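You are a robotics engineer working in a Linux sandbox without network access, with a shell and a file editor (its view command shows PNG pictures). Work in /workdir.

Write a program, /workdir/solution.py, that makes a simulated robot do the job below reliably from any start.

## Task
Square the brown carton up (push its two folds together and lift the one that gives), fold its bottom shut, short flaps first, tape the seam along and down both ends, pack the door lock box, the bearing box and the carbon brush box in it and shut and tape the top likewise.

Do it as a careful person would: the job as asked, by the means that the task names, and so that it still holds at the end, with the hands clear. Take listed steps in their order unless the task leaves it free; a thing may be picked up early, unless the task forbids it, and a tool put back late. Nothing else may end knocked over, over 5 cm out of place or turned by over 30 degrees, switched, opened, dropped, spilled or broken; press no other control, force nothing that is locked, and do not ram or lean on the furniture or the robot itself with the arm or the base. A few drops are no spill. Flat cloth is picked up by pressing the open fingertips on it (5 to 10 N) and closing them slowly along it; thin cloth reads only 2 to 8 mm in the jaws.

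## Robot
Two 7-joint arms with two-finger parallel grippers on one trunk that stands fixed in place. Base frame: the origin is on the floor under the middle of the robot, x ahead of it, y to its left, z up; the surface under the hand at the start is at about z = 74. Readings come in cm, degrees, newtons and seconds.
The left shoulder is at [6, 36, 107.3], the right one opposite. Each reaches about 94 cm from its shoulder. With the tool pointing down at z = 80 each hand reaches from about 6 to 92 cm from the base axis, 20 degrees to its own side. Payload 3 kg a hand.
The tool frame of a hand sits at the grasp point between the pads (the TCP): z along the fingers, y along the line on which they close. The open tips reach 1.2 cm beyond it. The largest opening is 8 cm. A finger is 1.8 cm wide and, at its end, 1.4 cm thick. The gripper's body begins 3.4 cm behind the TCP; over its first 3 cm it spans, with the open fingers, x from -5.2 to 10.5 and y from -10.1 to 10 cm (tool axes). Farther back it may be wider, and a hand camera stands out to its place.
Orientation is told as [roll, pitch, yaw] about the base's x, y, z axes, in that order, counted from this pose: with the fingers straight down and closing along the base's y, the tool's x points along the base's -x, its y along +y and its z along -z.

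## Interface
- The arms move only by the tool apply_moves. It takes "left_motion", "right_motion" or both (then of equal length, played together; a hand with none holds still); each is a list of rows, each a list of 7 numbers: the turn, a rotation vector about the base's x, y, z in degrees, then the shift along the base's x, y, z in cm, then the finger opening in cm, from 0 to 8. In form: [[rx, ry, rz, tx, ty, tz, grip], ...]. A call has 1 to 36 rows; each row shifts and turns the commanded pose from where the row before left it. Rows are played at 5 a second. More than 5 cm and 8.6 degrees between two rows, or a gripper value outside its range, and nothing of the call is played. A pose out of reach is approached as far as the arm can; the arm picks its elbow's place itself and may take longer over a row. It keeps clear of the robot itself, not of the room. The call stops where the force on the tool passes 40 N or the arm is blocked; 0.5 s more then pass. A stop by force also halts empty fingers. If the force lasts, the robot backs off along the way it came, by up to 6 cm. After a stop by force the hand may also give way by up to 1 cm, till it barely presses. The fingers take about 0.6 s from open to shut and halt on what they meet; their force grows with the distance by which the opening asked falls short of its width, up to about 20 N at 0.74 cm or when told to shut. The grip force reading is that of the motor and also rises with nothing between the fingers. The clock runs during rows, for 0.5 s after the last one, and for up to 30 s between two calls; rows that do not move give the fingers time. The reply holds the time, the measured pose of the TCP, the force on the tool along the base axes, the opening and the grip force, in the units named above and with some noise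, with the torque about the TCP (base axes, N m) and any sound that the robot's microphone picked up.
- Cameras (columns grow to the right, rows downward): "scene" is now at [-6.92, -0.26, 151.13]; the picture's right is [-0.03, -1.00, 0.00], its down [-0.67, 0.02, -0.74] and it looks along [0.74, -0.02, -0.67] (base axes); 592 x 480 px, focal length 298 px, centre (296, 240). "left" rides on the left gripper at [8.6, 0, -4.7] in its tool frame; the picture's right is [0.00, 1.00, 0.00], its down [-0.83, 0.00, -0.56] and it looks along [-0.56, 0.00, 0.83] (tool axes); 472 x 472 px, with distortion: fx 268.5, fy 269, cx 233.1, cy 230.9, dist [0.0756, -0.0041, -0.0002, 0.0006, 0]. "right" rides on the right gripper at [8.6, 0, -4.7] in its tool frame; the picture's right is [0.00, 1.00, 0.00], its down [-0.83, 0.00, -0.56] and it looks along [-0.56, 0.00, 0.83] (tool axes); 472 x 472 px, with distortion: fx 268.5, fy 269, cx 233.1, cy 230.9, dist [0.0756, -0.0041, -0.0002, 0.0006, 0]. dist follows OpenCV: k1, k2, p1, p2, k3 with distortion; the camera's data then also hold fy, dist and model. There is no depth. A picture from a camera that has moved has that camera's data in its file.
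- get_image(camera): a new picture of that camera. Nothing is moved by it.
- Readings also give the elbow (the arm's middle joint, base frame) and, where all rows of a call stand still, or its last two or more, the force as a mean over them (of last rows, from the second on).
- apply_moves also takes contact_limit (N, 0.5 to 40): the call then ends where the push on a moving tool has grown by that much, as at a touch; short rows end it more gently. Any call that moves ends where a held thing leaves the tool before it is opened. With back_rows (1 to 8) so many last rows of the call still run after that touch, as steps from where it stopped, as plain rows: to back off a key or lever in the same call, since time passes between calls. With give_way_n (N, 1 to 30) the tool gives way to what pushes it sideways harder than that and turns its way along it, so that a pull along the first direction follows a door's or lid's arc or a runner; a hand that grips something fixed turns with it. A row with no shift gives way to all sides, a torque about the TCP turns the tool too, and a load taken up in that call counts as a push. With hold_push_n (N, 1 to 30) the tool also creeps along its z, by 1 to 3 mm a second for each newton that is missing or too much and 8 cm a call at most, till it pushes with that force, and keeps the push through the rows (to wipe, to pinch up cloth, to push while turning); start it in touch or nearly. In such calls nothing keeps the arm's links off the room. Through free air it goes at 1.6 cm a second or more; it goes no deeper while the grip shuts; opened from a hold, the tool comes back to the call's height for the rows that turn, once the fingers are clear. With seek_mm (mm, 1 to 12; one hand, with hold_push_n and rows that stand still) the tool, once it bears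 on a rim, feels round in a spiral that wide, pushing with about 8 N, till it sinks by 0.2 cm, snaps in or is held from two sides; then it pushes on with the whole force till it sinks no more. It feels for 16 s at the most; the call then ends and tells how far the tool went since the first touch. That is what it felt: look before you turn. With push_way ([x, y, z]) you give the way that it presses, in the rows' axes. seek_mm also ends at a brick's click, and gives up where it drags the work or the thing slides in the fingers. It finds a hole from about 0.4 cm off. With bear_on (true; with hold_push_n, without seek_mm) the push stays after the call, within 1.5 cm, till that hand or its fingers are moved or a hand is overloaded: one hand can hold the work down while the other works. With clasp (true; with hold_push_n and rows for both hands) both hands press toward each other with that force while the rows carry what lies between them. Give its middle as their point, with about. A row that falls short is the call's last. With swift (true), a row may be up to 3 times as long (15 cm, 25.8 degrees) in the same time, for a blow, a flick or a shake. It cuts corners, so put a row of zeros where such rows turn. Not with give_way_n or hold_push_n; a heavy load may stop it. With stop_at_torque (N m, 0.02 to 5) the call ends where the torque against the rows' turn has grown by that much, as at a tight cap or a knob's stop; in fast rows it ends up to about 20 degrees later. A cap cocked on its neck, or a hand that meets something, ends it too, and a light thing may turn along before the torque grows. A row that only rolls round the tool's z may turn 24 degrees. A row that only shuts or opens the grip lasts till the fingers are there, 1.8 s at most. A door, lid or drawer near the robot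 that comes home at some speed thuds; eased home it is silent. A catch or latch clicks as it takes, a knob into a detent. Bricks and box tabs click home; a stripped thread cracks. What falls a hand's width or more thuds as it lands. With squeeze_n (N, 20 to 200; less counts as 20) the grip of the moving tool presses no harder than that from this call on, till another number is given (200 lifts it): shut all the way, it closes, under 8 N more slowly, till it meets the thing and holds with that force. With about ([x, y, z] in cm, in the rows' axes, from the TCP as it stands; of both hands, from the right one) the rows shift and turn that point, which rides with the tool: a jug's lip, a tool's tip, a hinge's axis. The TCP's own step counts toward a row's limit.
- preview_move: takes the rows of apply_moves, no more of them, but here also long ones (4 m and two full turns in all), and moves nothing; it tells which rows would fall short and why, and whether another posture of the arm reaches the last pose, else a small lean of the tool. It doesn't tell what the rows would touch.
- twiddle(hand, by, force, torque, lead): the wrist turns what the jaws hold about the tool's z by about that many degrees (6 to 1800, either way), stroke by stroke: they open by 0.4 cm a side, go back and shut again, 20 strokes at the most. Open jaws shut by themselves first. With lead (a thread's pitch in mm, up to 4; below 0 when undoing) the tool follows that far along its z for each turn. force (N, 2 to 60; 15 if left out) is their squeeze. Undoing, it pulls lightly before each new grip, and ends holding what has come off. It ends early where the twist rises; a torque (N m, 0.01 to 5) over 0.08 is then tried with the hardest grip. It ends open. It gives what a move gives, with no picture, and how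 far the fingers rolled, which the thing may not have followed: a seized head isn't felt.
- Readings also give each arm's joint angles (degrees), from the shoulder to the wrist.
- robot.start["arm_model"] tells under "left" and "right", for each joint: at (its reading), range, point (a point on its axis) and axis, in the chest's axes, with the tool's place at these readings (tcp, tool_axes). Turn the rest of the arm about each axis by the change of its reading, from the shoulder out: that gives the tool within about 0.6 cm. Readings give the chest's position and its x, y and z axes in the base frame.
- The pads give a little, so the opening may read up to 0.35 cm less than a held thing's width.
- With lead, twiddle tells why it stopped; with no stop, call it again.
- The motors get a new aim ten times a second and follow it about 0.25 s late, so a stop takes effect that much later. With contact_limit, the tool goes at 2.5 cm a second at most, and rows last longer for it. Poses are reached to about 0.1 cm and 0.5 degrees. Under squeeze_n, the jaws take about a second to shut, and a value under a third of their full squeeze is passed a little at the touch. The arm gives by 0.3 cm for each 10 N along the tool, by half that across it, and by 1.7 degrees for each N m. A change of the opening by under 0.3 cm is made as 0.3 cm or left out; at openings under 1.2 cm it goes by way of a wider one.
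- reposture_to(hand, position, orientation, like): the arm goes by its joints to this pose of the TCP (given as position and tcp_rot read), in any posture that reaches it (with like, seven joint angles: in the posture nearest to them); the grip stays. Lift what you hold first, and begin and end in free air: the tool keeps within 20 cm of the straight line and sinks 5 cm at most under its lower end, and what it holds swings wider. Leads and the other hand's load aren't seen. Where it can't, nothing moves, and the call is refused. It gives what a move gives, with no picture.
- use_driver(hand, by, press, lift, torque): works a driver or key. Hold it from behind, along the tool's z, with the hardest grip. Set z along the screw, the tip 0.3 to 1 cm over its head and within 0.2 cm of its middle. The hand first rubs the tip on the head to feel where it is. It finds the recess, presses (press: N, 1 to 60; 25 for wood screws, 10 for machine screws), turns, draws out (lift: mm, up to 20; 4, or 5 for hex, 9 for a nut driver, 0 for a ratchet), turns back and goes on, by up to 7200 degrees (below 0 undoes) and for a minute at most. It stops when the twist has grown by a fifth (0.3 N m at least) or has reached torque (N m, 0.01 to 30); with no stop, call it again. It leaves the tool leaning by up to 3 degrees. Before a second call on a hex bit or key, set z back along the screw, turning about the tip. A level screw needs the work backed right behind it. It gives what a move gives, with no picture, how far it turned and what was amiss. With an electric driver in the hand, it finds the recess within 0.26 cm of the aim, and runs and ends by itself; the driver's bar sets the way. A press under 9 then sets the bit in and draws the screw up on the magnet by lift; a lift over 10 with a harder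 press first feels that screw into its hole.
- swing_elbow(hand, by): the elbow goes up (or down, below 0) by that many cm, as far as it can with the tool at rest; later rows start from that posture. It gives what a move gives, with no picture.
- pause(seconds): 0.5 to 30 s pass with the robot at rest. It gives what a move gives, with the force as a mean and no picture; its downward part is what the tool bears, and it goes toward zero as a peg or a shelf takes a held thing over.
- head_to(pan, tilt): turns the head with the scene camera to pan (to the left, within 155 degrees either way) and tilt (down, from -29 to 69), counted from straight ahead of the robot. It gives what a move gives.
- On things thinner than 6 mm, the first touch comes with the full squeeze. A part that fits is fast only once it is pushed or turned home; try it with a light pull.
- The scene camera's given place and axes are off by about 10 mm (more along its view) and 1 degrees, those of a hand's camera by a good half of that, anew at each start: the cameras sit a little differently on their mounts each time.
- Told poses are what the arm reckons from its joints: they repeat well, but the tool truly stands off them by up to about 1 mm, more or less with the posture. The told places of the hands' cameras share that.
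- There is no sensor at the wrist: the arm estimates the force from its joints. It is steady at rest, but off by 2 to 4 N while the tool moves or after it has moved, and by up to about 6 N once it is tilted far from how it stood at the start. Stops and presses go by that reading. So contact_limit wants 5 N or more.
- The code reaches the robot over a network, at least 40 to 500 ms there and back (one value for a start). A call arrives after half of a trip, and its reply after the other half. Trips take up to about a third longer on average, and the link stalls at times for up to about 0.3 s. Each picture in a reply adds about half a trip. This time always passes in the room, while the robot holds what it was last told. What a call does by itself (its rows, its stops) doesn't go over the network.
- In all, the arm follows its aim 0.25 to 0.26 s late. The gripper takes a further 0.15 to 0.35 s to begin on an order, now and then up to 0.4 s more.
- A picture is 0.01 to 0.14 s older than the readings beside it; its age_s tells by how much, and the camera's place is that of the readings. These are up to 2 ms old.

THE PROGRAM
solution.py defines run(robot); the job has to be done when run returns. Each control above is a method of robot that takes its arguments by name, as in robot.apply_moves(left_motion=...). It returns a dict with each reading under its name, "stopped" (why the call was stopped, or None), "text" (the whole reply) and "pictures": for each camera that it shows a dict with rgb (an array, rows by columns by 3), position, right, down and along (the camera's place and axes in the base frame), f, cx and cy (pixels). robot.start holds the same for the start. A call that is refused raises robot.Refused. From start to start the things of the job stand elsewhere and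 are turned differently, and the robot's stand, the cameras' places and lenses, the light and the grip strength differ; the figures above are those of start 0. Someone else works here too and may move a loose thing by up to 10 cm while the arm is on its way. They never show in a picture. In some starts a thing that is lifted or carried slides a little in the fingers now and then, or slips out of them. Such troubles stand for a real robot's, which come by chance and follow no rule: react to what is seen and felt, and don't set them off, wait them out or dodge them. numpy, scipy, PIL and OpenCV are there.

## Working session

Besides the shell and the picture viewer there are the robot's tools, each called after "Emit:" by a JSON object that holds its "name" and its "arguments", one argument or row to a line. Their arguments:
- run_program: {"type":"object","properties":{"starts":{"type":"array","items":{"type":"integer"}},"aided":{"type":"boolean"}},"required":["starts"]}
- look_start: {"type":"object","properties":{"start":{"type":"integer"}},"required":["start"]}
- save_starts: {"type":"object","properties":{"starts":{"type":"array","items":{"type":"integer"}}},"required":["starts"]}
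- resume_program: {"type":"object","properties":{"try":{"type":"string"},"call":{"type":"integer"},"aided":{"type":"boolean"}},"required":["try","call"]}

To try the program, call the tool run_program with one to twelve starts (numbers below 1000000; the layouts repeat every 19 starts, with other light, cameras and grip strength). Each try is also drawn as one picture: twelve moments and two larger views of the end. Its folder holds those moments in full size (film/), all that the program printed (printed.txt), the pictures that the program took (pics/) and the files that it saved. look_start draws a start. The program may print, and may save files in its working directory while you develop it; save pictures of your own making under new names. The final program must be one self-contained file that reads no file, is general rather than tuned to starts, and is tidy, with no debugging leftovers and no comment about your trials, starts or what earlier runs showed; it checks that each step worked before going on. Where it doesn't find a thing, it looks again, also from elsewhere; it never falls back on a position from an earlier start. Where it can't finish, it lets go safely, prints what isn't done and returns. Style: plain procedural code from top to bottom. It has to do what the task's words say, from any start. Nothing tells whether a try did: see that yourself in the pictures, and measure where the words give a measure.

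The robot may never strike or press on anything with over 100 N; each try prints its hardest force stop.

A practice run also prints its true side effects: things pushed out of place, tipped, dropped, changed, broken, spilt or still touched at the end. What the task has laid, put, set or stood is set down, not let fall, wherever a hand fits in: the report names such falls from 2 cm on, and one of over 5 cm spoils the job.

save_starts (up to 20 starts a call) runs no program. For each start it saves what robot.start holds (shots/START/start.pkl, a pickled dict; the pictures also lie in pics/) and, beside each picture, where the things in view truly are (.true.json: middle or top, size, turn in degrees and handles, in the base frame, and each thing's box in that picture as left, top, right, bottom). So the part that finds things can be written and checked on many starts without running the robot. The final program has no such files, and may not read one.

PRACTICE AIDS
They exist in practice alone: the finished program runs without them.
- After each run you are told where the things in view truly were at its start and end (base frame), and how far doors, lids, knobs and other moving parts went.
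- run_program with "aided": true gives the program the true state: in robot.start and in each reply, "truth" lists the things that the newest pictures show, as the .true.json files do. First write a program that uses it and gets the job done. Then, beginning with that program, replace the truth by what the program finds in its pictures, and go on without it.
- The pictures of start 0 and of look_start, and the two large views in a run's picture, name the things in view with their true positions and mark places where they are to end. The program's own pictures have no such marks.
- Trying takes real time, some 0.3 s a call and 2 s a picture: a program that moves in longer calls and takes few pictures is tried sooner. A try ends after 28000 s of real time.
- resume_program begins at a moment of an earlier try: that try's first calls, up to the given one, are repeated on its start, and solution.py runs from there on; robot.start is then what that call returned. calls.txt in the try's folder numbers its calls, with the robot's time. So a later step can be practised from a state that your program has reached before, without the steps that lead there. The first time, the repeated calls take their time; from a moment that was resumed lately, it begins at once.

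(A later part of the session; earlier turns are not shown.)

View /tmp/e.png

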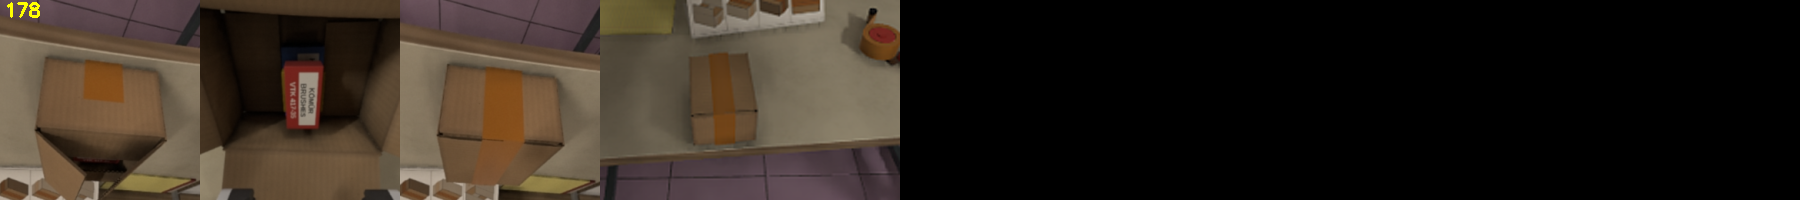

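```bash
cd /workdir/dev; sed -n 140,220p ../runs/098_start178/debug.txt | cut -c1-170 | grep -v "^      c" | head -40; python build.py final; wc -l ../solution.py; cat p/v1.py p/v2.py
```

```text
  see fit carton [64.  -5.7] -0.1 share 0.71 [ 0  0 -1 -1 -1] moved [ 0.1 -0. ] ERR [-0.08  0.01] 0.9 babof=90 batf=90 baw=92 fbof=90 ftf=90 lbof=90 ltf=90 lw=88 rtf=90
  see fit_gun tape gun [ 78.3 -58.7] 21.0 share 0.89 [] moved [0.1 0.3] ERR [-0.15  0.1 ] -0.0 
  see fit_gun tape gun [ 68.6 -62.6] 202.5 share 0.63 [] moved [-9.6 -3.6] ERR [-9.8 -3.8] 1.5 
  see fit_gun tape gun [ 78.1 -58.9] 21.1 share 0.57 [] moved [-0.   0.1] ERR [-0.27 -0.1 ] 0.1 
  see fit_gun tape gun [ 65.1 -64. ] 201.1 share 0.69 [] moved [-13.1  -5. ] ERR [-13.33  -5.15] 0.1 
  see still_at tape gun [ 77.8 -59.1] 20.8 share 0.88 [] moved [-0.4 -0.4] ERR [-0.58 -0.26] -0.2 
  seat tape gun 0.814 0.997
a held thing slipped from the fingers
  see fit_gun tape gun [ 68.4 -61.5] 30.8 share 0.90 [] moved [ 2.2 -2.8] ERR [-0.21  0.11] -0.2 
  see fit_gun tape gun [ 59.5 -67. ] 212.4 share 0.65 [] moved [-6.6 -8.3] ERR [-9.07 -5.36] 1.4 
  see fit_gun tape gun [ 68.5 -62.2] 29.0 share 0.42 [] moved [ 2.4 -3.4] ERR [-0.08 -0.54] -2.0 
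  see fit_gun tape gun [ 56.2 -68.9] 209.0 share 0.39 [] moved [ -9.9 -10.2] ERR [-12.34  -7.33] -2.0 
   elbow right [7.4, 12.4, -28.0, 108.1, 6.4, 60.9, -4.4] [-18.2, 11.0, -0.5, 108.1, -0.3, 60.8, 0.0] [19.4, -40.49, 136.7] 758.3
  see fit_gun tape gun [ 78.6 -58.2] 23.0 share 0.89 [] moved [-0.   0.2] ERR [-0.18  0.01] -0.0 
  see fit_gun tape gun [ 69.1 -62.5] 204.7 share 0.59 [] moved [-9.5 -4. ] ERR [-9.69 -4.24] 1.7 
  see fit_gun tape gun [ 78.5 -58.5] 22.4 share 0.62 [] moved [-0.1 -0.1] ERR [-0.25 -0.31] -0.6 
  see fit_gun tape gun [ 65.6 -63.9] 202.8 share 0.68 [] moved [-13.   -5.5] ERR [-13.18  -5.68] -0.2 
  see fit carton [63.1 -5.7] -0.4 share 0.87 [ 0  0 -2 -3 -1] moved [-0.9 -0. ] ERR [-0.13 -0.03] 0.6 babof=90 batf=50 baw=92 fbof=90 ftf=49 lbof=90 ltf=88 lw=88 rtf=88 r
  see fit carton [63.  -5.7] -0.5 share 0.97 [ 0  0  5  2 -1] moved [-1. -0.] ERR [-0.16 -0.03] 0.5 babof=90 batf=50 baw=92 fbof=90 ftf=49 lbof=90 ltf=88 lw=88 rtf=88 rw=
tape [ 3.  3.  6. 55. 25. 22. 20. 22. 12. 25.  1.  5.  7.]
  see fit carton [63.2 -5.7] -0.3 share 0.71 [ 0  0 -1 -1 -1] moved [ 0.1 -0. ] ERR [-0.05 -0.04] 0.7 babof=90 batf=90 baw=92 fbof=90 ftf=90 lbof=90 ltf=90 lw=88 rtf=90
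  see fit_gun tape gun [ 78.5 -58.2] 22.8 share 0.86 [] moved [-0.  0.] ERR [-0.22  0.02] -0.2 
  see fit_gun tape gun [ 69.  -62.5] 204.7 share 0.55 [] moved [-9.5 -4.2] ERR [-9.71 -4.24] 1.7 
  see fit_gun tape gun [ 78.5 -58.6] 22.5 share 0.57 [] moved [-0.1 -0.3] ERR [-0.27 -0.32] -0.5 
  see fit_gun tape gun [ 65.5 -63.9] 202.5 share 0.68 [] moved [-13.   -5.7] ERR [-13.21  -5.67] -0.5 
  see still_at tape gun [ 78.2 -58.5] 23.1 share 0.88 [] moved [-0.3 -0.3] ERR [-0.5  -0.28] 0.1 
  seat tape gun 0.813 0.995
  seat tape gun 0.817 0.997
far wall t824 | l [56.5, -5.8, 86.0] F[-3, 1, 23] w6.92 q[38, 30, 2, 113, -85, 25, 116] | r [75.8, -4.8, 99.3] F[6, -1, -4] w2.24 q[12, 43, -2, 83, 88, 74, 50] rip
touch 1.1634670290027174
third t837 | l [56.5, -5.8, 86.0] F[-3, 2, 24] w7.0 q[38, 31, 2, 113, -85, 25, 116] | r [61.7, -4.8, 103.1] F[4, -1, 6] w2.2 q[13, 17, 2, 120, 98, 68, 17] rip, rip
beside t844 | l [62.3, 0.3, 85.9] F[-5, 4, 27] w8.0 q[-11, 42, 42, 111, 48, 25, -114] | r [61.7, -4.8, 103.1] F[4, 0, 7] w2.2 q[13, 17, 2, 120, 98, 68, 17] 
1437 ../solution.py


# ---------------------------------------------------------------- pictures

def picture(hand):
    """A new picture. Its tint, the logs of red over green and of green over blue, is blind to shadows."""
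    view = dict(state['robot'].get_image(camera=hand)['pictures'][hand], hand=hand)
    logs = np.log(cv2.GaussianBlur(view['rgb'].astype(np.float32), (0, 0), 0.7) + 3)
    view['tint'] = logs[..., :2] - logs[..., 1:]
    return view


def camera(view):
    """The camera's place and axes, corrected for the way it sits on its mount."""
    told = np.column_stack([view['right'], view['down'], view['along']])
    mount = state['mount'][view['hand']]
    return view['position'] + told @ mount[:3], told @ Rotation.from_rotvec(mount[3:], degrees=True).as_matrix()


def project(view, points):
    place, rotation = camera(view)
    local = (points - place) @ rotation
    x, y = np.moveaxis(np.clip(local[..., :2] / np.maximum(local[..., 2:], 0.1), -2, 2), -1, 0)
    k1, k2, p1, p2, k3 = view['dist']
    r2 = x * x + y * y
    gain = 1 + r2 * (k1 + r2 * (k2 + r2 * k3)) + 2 * (p1 * y + p2 * x)
    return np.stack([(x * gain + p2 * r2) * view['f'] + view['cx'], (y * gain + p1 * r2) * view['fy'] + view['cy']], -1)


def sample(image, pixels):
    """An image's values at pixels; NaN outside it and where the fingers are."""
    rows, columns = pixels[..., 1], pixels[..., 0]
    values = map_coordinates(image, [rows, columns], order=1, cval=np.nan)
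    return np.where(rows < FINGER_ROW, values, np.nan)


def tint_at(view, points):
    return np.stack([sample(view['tint'][..., layer], project(view, points)) for layer in (0, 1)], -1)


def table_tint(views):
    """The tint of the bare table, which is paler than the carton that covers part of it."""
    points = np.array([[x, y, TABLE] for x in range(66, 89, 2) for y in range(-64, 23, 2)], float)
    tints = np.concatenate([tint_at(view, points) for view in views])
    tints = tints[np.isfinite(tints[:, 0])]
    tint = np.percentile(tints, 25, axis=0)
    for _ in range(3):
        tint = np.median(tints[np.linalg.norm(tints - tint, axis=1) < 0.08], axis=0)
    return tint


def likeness(view, colour):
    """How far each pixel's tint has gone from the table's toward a colour, from 0 to 1."""
    (a, b), spread = COLOURS[colour]
    tint = view['tint'] - state['table tint'][view['hand']]
    along, across = tint @ [a, b] / (a * a + b * b), np.abs(tint @ [-b, a]) / (a * a + b * b)
    like = np.clip(along, 0, 1) * np.clip(3 - 2 * across / (spread * np.maximum(along, 1)), 0, 1)
    like = like.astype(np.float32)
    if colour == 'carton':
        return like
    # The other things are convex and bear white labels, which are filled in.
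    blobs = cv2.morphologyEx((like > 0.5).astype(np.uint8), cv2.MORPH_CLOSE, np.ones((5, 5), np.uint8))
    filled = np.zeros(like.shape, np.float32)
    for contour in cv2.findContours(blobs, cv2.RETR_EXTERNAL, cv2.CHAIN_APPROX_SIMPLE)[0]:
        cv2.fillConvexPoly(filled, cv2.convexHull(contour), 1)
    return filled


# ---------------------------------------------------------------- shapes, as arrays of four-cornered faces

def block(low, high):
    corners = np.array([[x, y, z] for x in (low[0], high[0]) for y in (low[1], high[1]) for z in (low[2], high[2])], float)
    return corners[[[0, 1, 3, 2], [4, 5, 7, 6], [0, 1, 5, 4], [2, 3, 7, 6], [0, 2, 6, 4], [1, 3, 7, 5]]]


def box_shape(size):
    return block([-size[0] / 2, -size[1] / 2, TABLE], [size[0] / 2, size[1] / 2, TABLE + size[2]])


def gun_shape(hub_up=True):
    """Its red parts: the handle and the hub of the roll. Upside down, its side plate hides much of both."""
    angles = np.linspace(0, 360, 19) if hub_up else np.linspace(25, 155, 9)
    rim = HUB + 3.6 * np.column_stack([cos(angles), sin(angles), 0 * angles])
    hub = [[HUB if hub_up else (rim[0] + rim[-1]) / 2, *rim[i:i + 3]] for i in range(0, len(rim) - 1, 2)]
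    if hub_up:
        return np.concatenate([block([-11.5, -1.05, TABLE + 0.9], [1.1, 1.05, TABLE + 4.1]), hub])
    return np.concatenate([block([-11.5, -1.05, TABLE + 2], [-2.5, 1.05, TABLE + 3.2]), hub]) * [1, -1, 1]


def roll_shape(turn):
    """The gun's tape, from the roll to the roller, turned from standing on edge with the roller straight ahead."""
    rim = [[5.4 * cos(angle), 0, 5.4 * sin(angle)] for angle in np.linspace(70, 290, 7)] + [[13, 0, -1.2], [13, 0, 1.2]]
    left, right = (np.array(rim + rim[:2]) + Y * y for y in (2.4, -2.4))
    faces = np.array([[left[i], left[i + 1], right[i + 1], right[i]] for i in range(9)]
                     + [[side[8], *side[i:i + 3]] for side in (left, right) for i in (0, 2, 4, 6)]) @ turn.T
    return faces + Z * (TABLE + 0.1 - faces[..., 2].min())


def flat_shape():
    return block([-12.1, -23.8, TABLE], [12.1, 9.8, TABLE + 0.8])


def carton_shape(rim, leans, turn, skew):
    """The squared carton, turned from having its length along x. Its upper flaps lean inward, short ones first."""
    faces = [[[a * LONG, b * SHORT, TABLE] for a, b in ((1, 1), (1, -1), (-1, -1), (-1, 1))]]
    walls = [(side, LONG, SHORT, rim - BOARD) for side in (X, -X)] + [(side, SHORT, LONG, rim) for side in (Y, -Y)]
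    for (side, half, breadth, hinge), lean in zip(walls, leans):
        foot, knee, along = side * half + Z * TABLE, side * half + Z * hinge, np.cross(Z, side)
        tip, wide, narrow = knee + turn_about(along, -lean) @ Z * FLAP, along * breadth, along * (breadth - BOARD)
        faces.append([foot - wide, foot + wide, knee + wide, knee - wide])
        faces.append([knee - narrow, knee + narrow, tip + narrow, tip - narrow])
    faces = (np.array(faces) - Z * (rim - WALL / 2)) @ turn.T
    leaning = int(turn[2, 2] < 0.5)
    faces[..., leaning] += faces[..., leaning + 1] * sin(skew)
    return faces + Z * (TABLE - faces[..., 2].min())


def edge_points(faces, count=10):
    shares = (np.arange(count)[:, None] + 0.5) / count
    return faces[:, :, None] + shares * (np.roll(faces, -1, axis=1) - faces)[:, :, None]


def cover(view, faces, zoom=1):
    """The pixels that faces hide."""
    mask = np.zeros(np.array(view['tint'].shape[:2]) * zoom, np.uint8)
    for face in project(view, np.concatenate([faces[:, :, None], edge_points(faces)], axis=2)):
        cv2.fillPoly(mask, [np.round(face.reshape(-1, 2) * zoom * 8).astype(np.int32)], 1, shift=3)
    return mask


def outline(view, faces):
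    """Which edge points lie on the outline in a picture, its outward normals there and their shares of its length."""
    pixels = project(view, edge_points(faces))
    steps = np.gradient(pixels, axis=2).reshape(-1, 2)
    pixels, lengths = pixels.reshape(-1, 2), np.linalg.norm(steps, axis=1) + 1e-6
    normals = steps[:, ::-1] * [1, -1] / lengths[:, None]
    mask = cover(view, faces, 3)
    ahead, behind = (map_coordinates(mask, (3 * (pixels + way * normals)).T[::-1], order=0, mode='nearest')
                     for way in (1.2, -1.2))
    chosen = np.flatnonzero(ahead != behind)
    return chosen, (normals * (1.0 - 2 * ahead[:, None]))[chosen], lengths[chosen]


def search(views, colour, shape, guess, shift, spin):
    """The site on a grid around a guess at which a shape's outline has the colour inside it and not outside."""
    offsets = np.arange(-shift, shift + 0.1)
    shifts = np.array([[x, y, 0] for x in offsets for y in offsets])
    reaches = [0.7 * view['f'] / np.linalg.norm(guess[0] + Z * TABLE - view['position']) for view in views]
    likes = [cv2.GaussianBlur(likeness(view, colour), (0, 0), reach / 3) for view, reach in zip(views, reaches)]
    step = np.degrees(1 / np.abs(shape[..., :2]).max())
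    best = 0, guess
    for yaw in guess[1] + step * np.arange(-round(spin / step), round(spin / step) + 1):
        faces, scores = point_on((guess[0], yaw), shape), np.zeros(len(shifts))
        for view, like, reach in zip(views, likes, reaches):
            chosen, normals, lengths = outline(view, faces)
            if len(chosen):
                picks = np.searchsorted(np.cumsum(lengths), np.linspace(0.01, 0.99, 60) * lengths.sum())
                pixels = project(view, edge_points(faces).reshape(-1, 3)[chosen[picks]] + shifts[:, None])
                outward = reach * normals[picks]
                scores += np.nansum(sample(like, pixels - outward) - sample(like, pixels + outward), axis=1)
        if scores.max() > best[0]:
            best = scores.max(), (guess[0] + shifts[scores.argmax()], yaw)
    return best[1]


def fit_outlines(views, colours, faces_at, start, slack):
    """Adjust numbers, each by about its slack, until the things that they place match their outlines in the pictures.

    Gives the numbers and the share of the outlines that is borne out.
    """
    likes = [(thing, view, likeness(view, colour)) for thing, colour in enumerate(colours) for view in views]
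    fit = start = np.array(start, float)
    for reach in (9, 7, 5, 4, 3):
        things, marks, borne, whole = faces_at(fit), [], 0, 1e-6
        for thing, view, like in likes:
            chosen, normals, lengths = outline(view, things[thing])
            pixels = project(view, edge_points(things[thing]).reshape(-1, 3)[chosen])
            profiles = sample(like, pixels[:, None] + np.arange(-reach, reach + 1)[:, None] * normals[:, None])
            drops = profiles[:, 0] - profiles[:, -1]
            good = np.isfinite(profiles).all(axis=1) & (drops > 0.4)
            offsets = (profiles[good] - profiles[good, -1:]).sum(axis=1) / drops[good] - reach - 0.5
            marks.append((thing, view, chosen[good], normals[good], pixels[good] + offsets[:, None] * normals[good],
                          np.sqrt(lengths[good] / 10) * drops[good]))
            borne += lengths[good][np.abs(offsets) < 2].sum()
            whole += np.where(np.isfinite(drops), lengths, 0.5 * lengths).sum()

        def misses(trial):
            points = [edge_points(faces).reshape(-1, 3) for faces in faces_at(trial)]
            return np.concatenate([weights * ((project(view, points[thing][chosen]) - pixels) * normals).sum(axis=1)
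                                   for thing, view, chosen, normals, pixels, weights in marks] + [(trial - start) / slack])

        fit = least_squares(misses, fit, loss='soft_l1', f_scale=reach / 6, x_scale='jac', max_nfev=10).x
    return fit, borne / whole


def locate(views, colour, shape_of, guess, shift, spin, slack=()):
    """Find a thing within a shift and a spin of a guess. Its shape may give in further ways, each by about its slack.

    Gives its site and the share of its outline that is borne out.
    """
    site = search(views, colour, shape_of(*np.zeros(len(slack))), guess, shift, spin)
    fit, share = fit_outlines(views, [colour], lambda fit: [point_on(site_at(*fit[:3]), shape_of(*fit[3:]))],
                              [*site[0][:2], site[1], *np.zeros(len(slack))], [3, 3, 20, *slack])
    return site_at(*fit[:3]), share, fit[3:]


def calibrate(views, things):
    """Correct the cameras' mounts, so that all pictures agree on where things of known shape lie."""
    def faces_at(fit):
        state['mount'] = dict(zip(SIDE, fit[:12].reshape(2, 6)))
        return [point_on(site_at(*place), shape) for place, (_, shape, _) in zip(fit[12:].reshape(-1, 3), things)]

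    places = [[*site[0][:2], site[1]] for _, _, site in things]
    fit, _ = fit_outlines(views, [thing[0] for thing in things], faces_at, np.r_[np.zeros(12), np.ravel(places)],
                          [0.4] * 12 + [3, 3, 20] * len(things))
    faces_at(fit)


def table_edges(views):
    """The table's front and left edges."""
    xs, ys = np.arange(44, 90, 0.25), np.arange(-50, 64, 0.25)
    points = np.stack(np.broadcast_arrays(xs[:, None], ys, TABLE), -1)
    strays = np.array([np.linalg.norm(tint_at(view, points) - state['table tint'][view['hand']], axis=2) for view in views])
    hits, looks = (strays < 0.08).sum(axis=0), np.isfinite(strays).sum(axis=0) + 1e-6
    front = np.argmax(hits[:, ys < 20].sum(axis=1) > 0.35 * looks[:, ys < 20].sum(axis=1))
    off_table = (ys > 15) & (hits[front:].sum(axis=0) < 0.25 * looks[front:].sum(axis=0))
    return xs[front], min([ys[-1], *ys[off_table]])


# ---------------------------------------------------------------- finding things

def survey():
    """Look over the table from several sides, find all things and choose the spot to work on."""
    shapes = {'carton': flat_shape(), 'tape gun': gun_shape(), **{name: box_shape(size) for name, size in BOXES.items()}}
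    areas = {'carton': (SIDE, site_at(72, -15, 0), 18, 50), 'tape gun': (['right'], site_at(76, -55, 10), 20, 55),
             **{name: (['left'], site_at(73, 14, 0), 26, 90) for name in BOXES}}
    for wider in (0, 8, 16):
        views = []
        for heading, distance, lean in ((-55, 42, 15), (-15, 34, 25), (45, 42, 15), (-5, 52, 5)):
            aims = [[74, side * (25 + wider / 2) - 15, TABLE] for side in (1, -1)]
            travel(*[gaze(aim, heading, distance, lean) for aim in aims], height=98)
            views += [picture(hand) for hand in SIDE]
        state['mount'] = {hand: np.zeros(6) for hand in SIDE}
        state['table tint'] = {hand: table_tint([view for view in views if view['hand'] == hand]) for hand in SIDE}
        views_of = {name: [view for view in views if view['hand'] in area[0]][-4:] for name, area in areas.items()}
        sites = {name: search(views_of[name], name, shapes[name], middle, shift + wider, spin + 2 * wider)
                 for name, (_, middle, shift, spin) in areas.items()}
        sites = {name: locate(views_of[name], name, lambda: shapes[name], site, 0, 0)[0] for name, site in sites.items()}
        calibrate(views, [(name, shapes[name], site) for name, site in sites.items()])
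        fits = {name: [locate([view], name, lambda: shapes[name], site, 0, 0) for view in views_of[name]]
                for name, site in sites.items()}
        found = {name: max(fits[name], key=lambda fit: fit[1]) for name in sites}
        missing = [name for name, fit in found.items() if fit[1] < 0.6]
        if not missing:
            break
    else:
        raise Trouble('not found: ' + ', '.join(missing))
    elbows_up(*SIDE)
    state['edge'], state['left edge'] = table_edges(views)
    state['carton'], state['gun'] = found['carton'][0], found['tape gun'][0]
    state['on table'] = {name: (found[name][0], size) for name, size in BOXES.items()}
    state['on table']['carton'] = ((point_on(state['carton'], [0, -7, 0]), state['carton'][1]), (24.3, 34))
    beside_gun = point_on(state['gun'], [[7, 9.5, 0], [-12, 2, 0], [19, -2, 0]])[:, 1].max() + 33
    state['spot'] = site_at(np.clip(70, state['edge'] + 10, state['edge'] + 12.5),
                            max(beside_gun, min(-6, state['left edge'] - 44)), 0)


def on_table(points, margin):
    return points[:, 0].min() > state['edge'] + margin and points[:, 1].max() < state['left edge'] - margin


def fit_gun(views, shape, guess, shift):
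    """The handle looks alike from both ends, so a fit counts only if the hub shows too, though glare may pale it."""
    fits = []
    for half in (0, 180):
        site, share, _ = locate(views, 'tape gun', lambda: shape, (guess[0], guess[1] + half), shift, 90)
        hub = tint_at(views[0], point_on(site, shape[6:].mean(axis=1))) - state['table tint']['right']
        shows = ((hub[:, 0] > 0.15) & (hub[:, 1] < 0.15)).mean() > 0.75
        fits.append((site, share + 0.07 if shows else min(share, 0.5)))
    return max(fits, key=lambda fit: fit[1])


def find(hand, name, shapes, guess, distance, spin=90):
    """Look at a thing where it was last. If it is not seen there, look from farther off and from other sides.

    Gives its site and which of the shapes it has, the first being the likeliest.
    """
    for aside, farther in ((0, 0), (0, 6), (-30, 12), (30, 12), (0, 18), (0, 3)):
        middle = point_on(guess, shapes[0].mean(axis=(0, 1)))
        travel(**{hand: gaze_from_shoulder(hand, middle, distance + farther, aside)}, height=distance + 64)
        views = [picture(hand)]
        fits = [fit_gun(views, shape, guess, 13 + farther) if name == 'tape gun'
                else locate(views, name, lambda: shape, guess, 13 + farther, spin)[:2] for shape in shapes]
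        best = max(range(len(shapes)), key=lambda k: fits[k][1] + 0.06 * (k == 0))
        site, share = fits[best]
        if share > 0.68 and apart(site, guess) < 12:
            return site, best
        if share > 0.45:
            guess = site
    raise Trouble('the %s is not to be seen' % name)


def still_at(hand, name, shape, site, least=0.5):
    """A last look from where the hand hovers. A site that was doubted and then found again is trusted."""
    found, share, _ = locate([picture(hand)], name, lambda: shape, site, 0, 0)
    doubted = state.pop('doubted', BASE)
    if (share > least and apart(found, site) < 0.8) or apart(doubted, site) < 0.4:
        return True
    state['doubted'] = site
    return False


def find_box(name):
    """Its site and its size as it lies, on whichever face that is."""
    site, size = state['on table'][name]
    sizes = [(*sorted(np.delete(size, up), reverse=True), size[up]) for up in (2, 1, 0)]
    site, which = find('left', name, [box_shape(size) for size in sizes], site, 28)
    state['on table'][name] = site, sizes[which]
    return state['on table'][name]


def find_gun():
    """Its site and whether it lies with the hub up."""
    (place, yaw), which = find('right', 'tape gun', [gun_shape(True), gun_shape(False)], state['gun'], 34)
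    state['gun'] = place, wrap(yaw)
    return state['gun'], which == 0


def find_roll():
    """The site of the gun's roll of tape, and whether the gun stands on it. It is looked for all round the carton."""
    turns = turn_about(X, 90), turn_about(Y, -50), turn_about(Y, 20)
    for place in [state['gun'][0], *point_on(state['spot'], [[20, -16, 0], [12, -44, 0], [16, 10, 0]])]:
        views = []
        for aside in (-30, 30):
            travel(right=gaze_from_shoulder('right', place + Z * (TABLE + 3), 46, aside), height=98)
            views.append(picture('right'))
        fits = [locate(views, 'tape', lambda: roll_shape(turn), (place, 0.0), 24, 180) for turn in turns]
        best = max(range(len(fits)), key=lambda k: fits[k][1])
        site, share, _ = fits[best]
        if share > 0.3 and gap_to(site[0], state['carton'], (2 * LONG, 2 * SHORT)) > 1:
            state['gun'] = site
            return site, best > 0
    raise Trouble('the roll of tape is not to be seen')


def find_flat():
    state['carton'], _ = find('right', 'carton', [flat_shape()], state['carton'], 42, 40)
    return state['carton']


def find_carton(*forms, hands=SIDE, least=0.7):
    """Find the squared carton and tell which form it has: its rim, the leans of its short and long flaps, its turn."""
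    def fit(rim, short, long, turn):
        def shape_of(*gives):
            return carton_shape(rim, np.add([short, short, long, long], gives[:4]), turn, gives[4])

        site, share, gives = locate(views, 'carton', shape_of, state['carton'], 12, 15 + 3 * farther, (6, 6, 6, 6, 3))
        return share - max(0, np.abs(gives).max() - 12) / 50, site, gives[4]

    for heading, farther in ((55, 0), (40, 5), (70, 10)):
        middle = state['carton'][0] + Z * (max(forms[0][0], 84) - 4)
        travel(**{hand: gaze(middle, -heading * SIDE[hand], 45 + farther, 12) for hand in hands})
        elbows_up(*hands)
        views = state['views'] = [picture(hand) for hand in hands]
        (score, site, skew), form = max(((fit(*form), form) for form in forms), key=lambda pair: pair[0][0])
        if score > least:
            state.update(carton=site, form=form, skew=skew)
            return form
    raise Trouble('the carton is not seen in the shape that it should have')


def box_is_packed(name, site):
    view = picture('left')
    mouth = point_on(site, [[[a * SHORT, b * LONG, TOP_RIM] for a, b in ((1, 1), (1, -1), (-1, -1), (-1, 1))]])
    return (likeness(view, name) * cover(view, mouth))[:FINGER_ROW].sum() > 600


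def held_pixels(hand, name):
    """Where a held thing shows in front of the fingers. Of the gun's handle, the near part counts: it is dark, free of glare."""
    view = picture(hand)
    if name in BOXES:
        return likeness(dict(view, tint=view['tint'][:FINGER_ROW + 45, 100:-100]), name) > 0.5
    red = view['tint'][..., 0] - state['table tint'][hand][0] > 0.5
    return (red | (view['rgb'].max(axis=2) < 25))[:FINGER_ROW // 2]


def has_slid(hand, name):
    """Whether a held thing has moved in the hand's picture since the last look."""
    before = state['as gripped']
    now = state['as gripped'] = held_pixels(hand, name)
    print('  seat', name, before.mean().round(3), ((now & before).sum() / (now | before).sum()).round(3))
    return (now & before).sum() < (0.75 if name in BOXES else 0.9) * (now | before).sum()


def tape_holds(rim):
    """Whether the carton is shut, with tape on both sides of the seam all along and down the near end."""
    travel(right=gaze([-LONG, 0, rim - 3], 10, 24, 32), site=state['carton'], height=rim + 12)
    end_view = picture('right')
    find_carton((rim, 90, 90, ALONG), (rim, 88, 38, ALONG))
    site, views = state['carton'], state['views'] + [end_view]
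    line = [[x, 0, rim + 0.2] for x in range(-9, 10, 2)] + [[-LONG - 0.2, 0, rim - depth] for depth in (1, 2, 3)]
    on, beside = (point_on(site, [line + Y * y, line - Y * y]) for y in (0.9, 4.5))
    contrasts = np.nan_to_num([np.linalg.norm(tint_at(view, on) - tint_at(view, beside), axis=2) for view in views])
    print('tape', np.round(contrasts.max(axis=0).min(axis=0) * 100))
    return contrasts.max(axis=0).min() > 0.18
```

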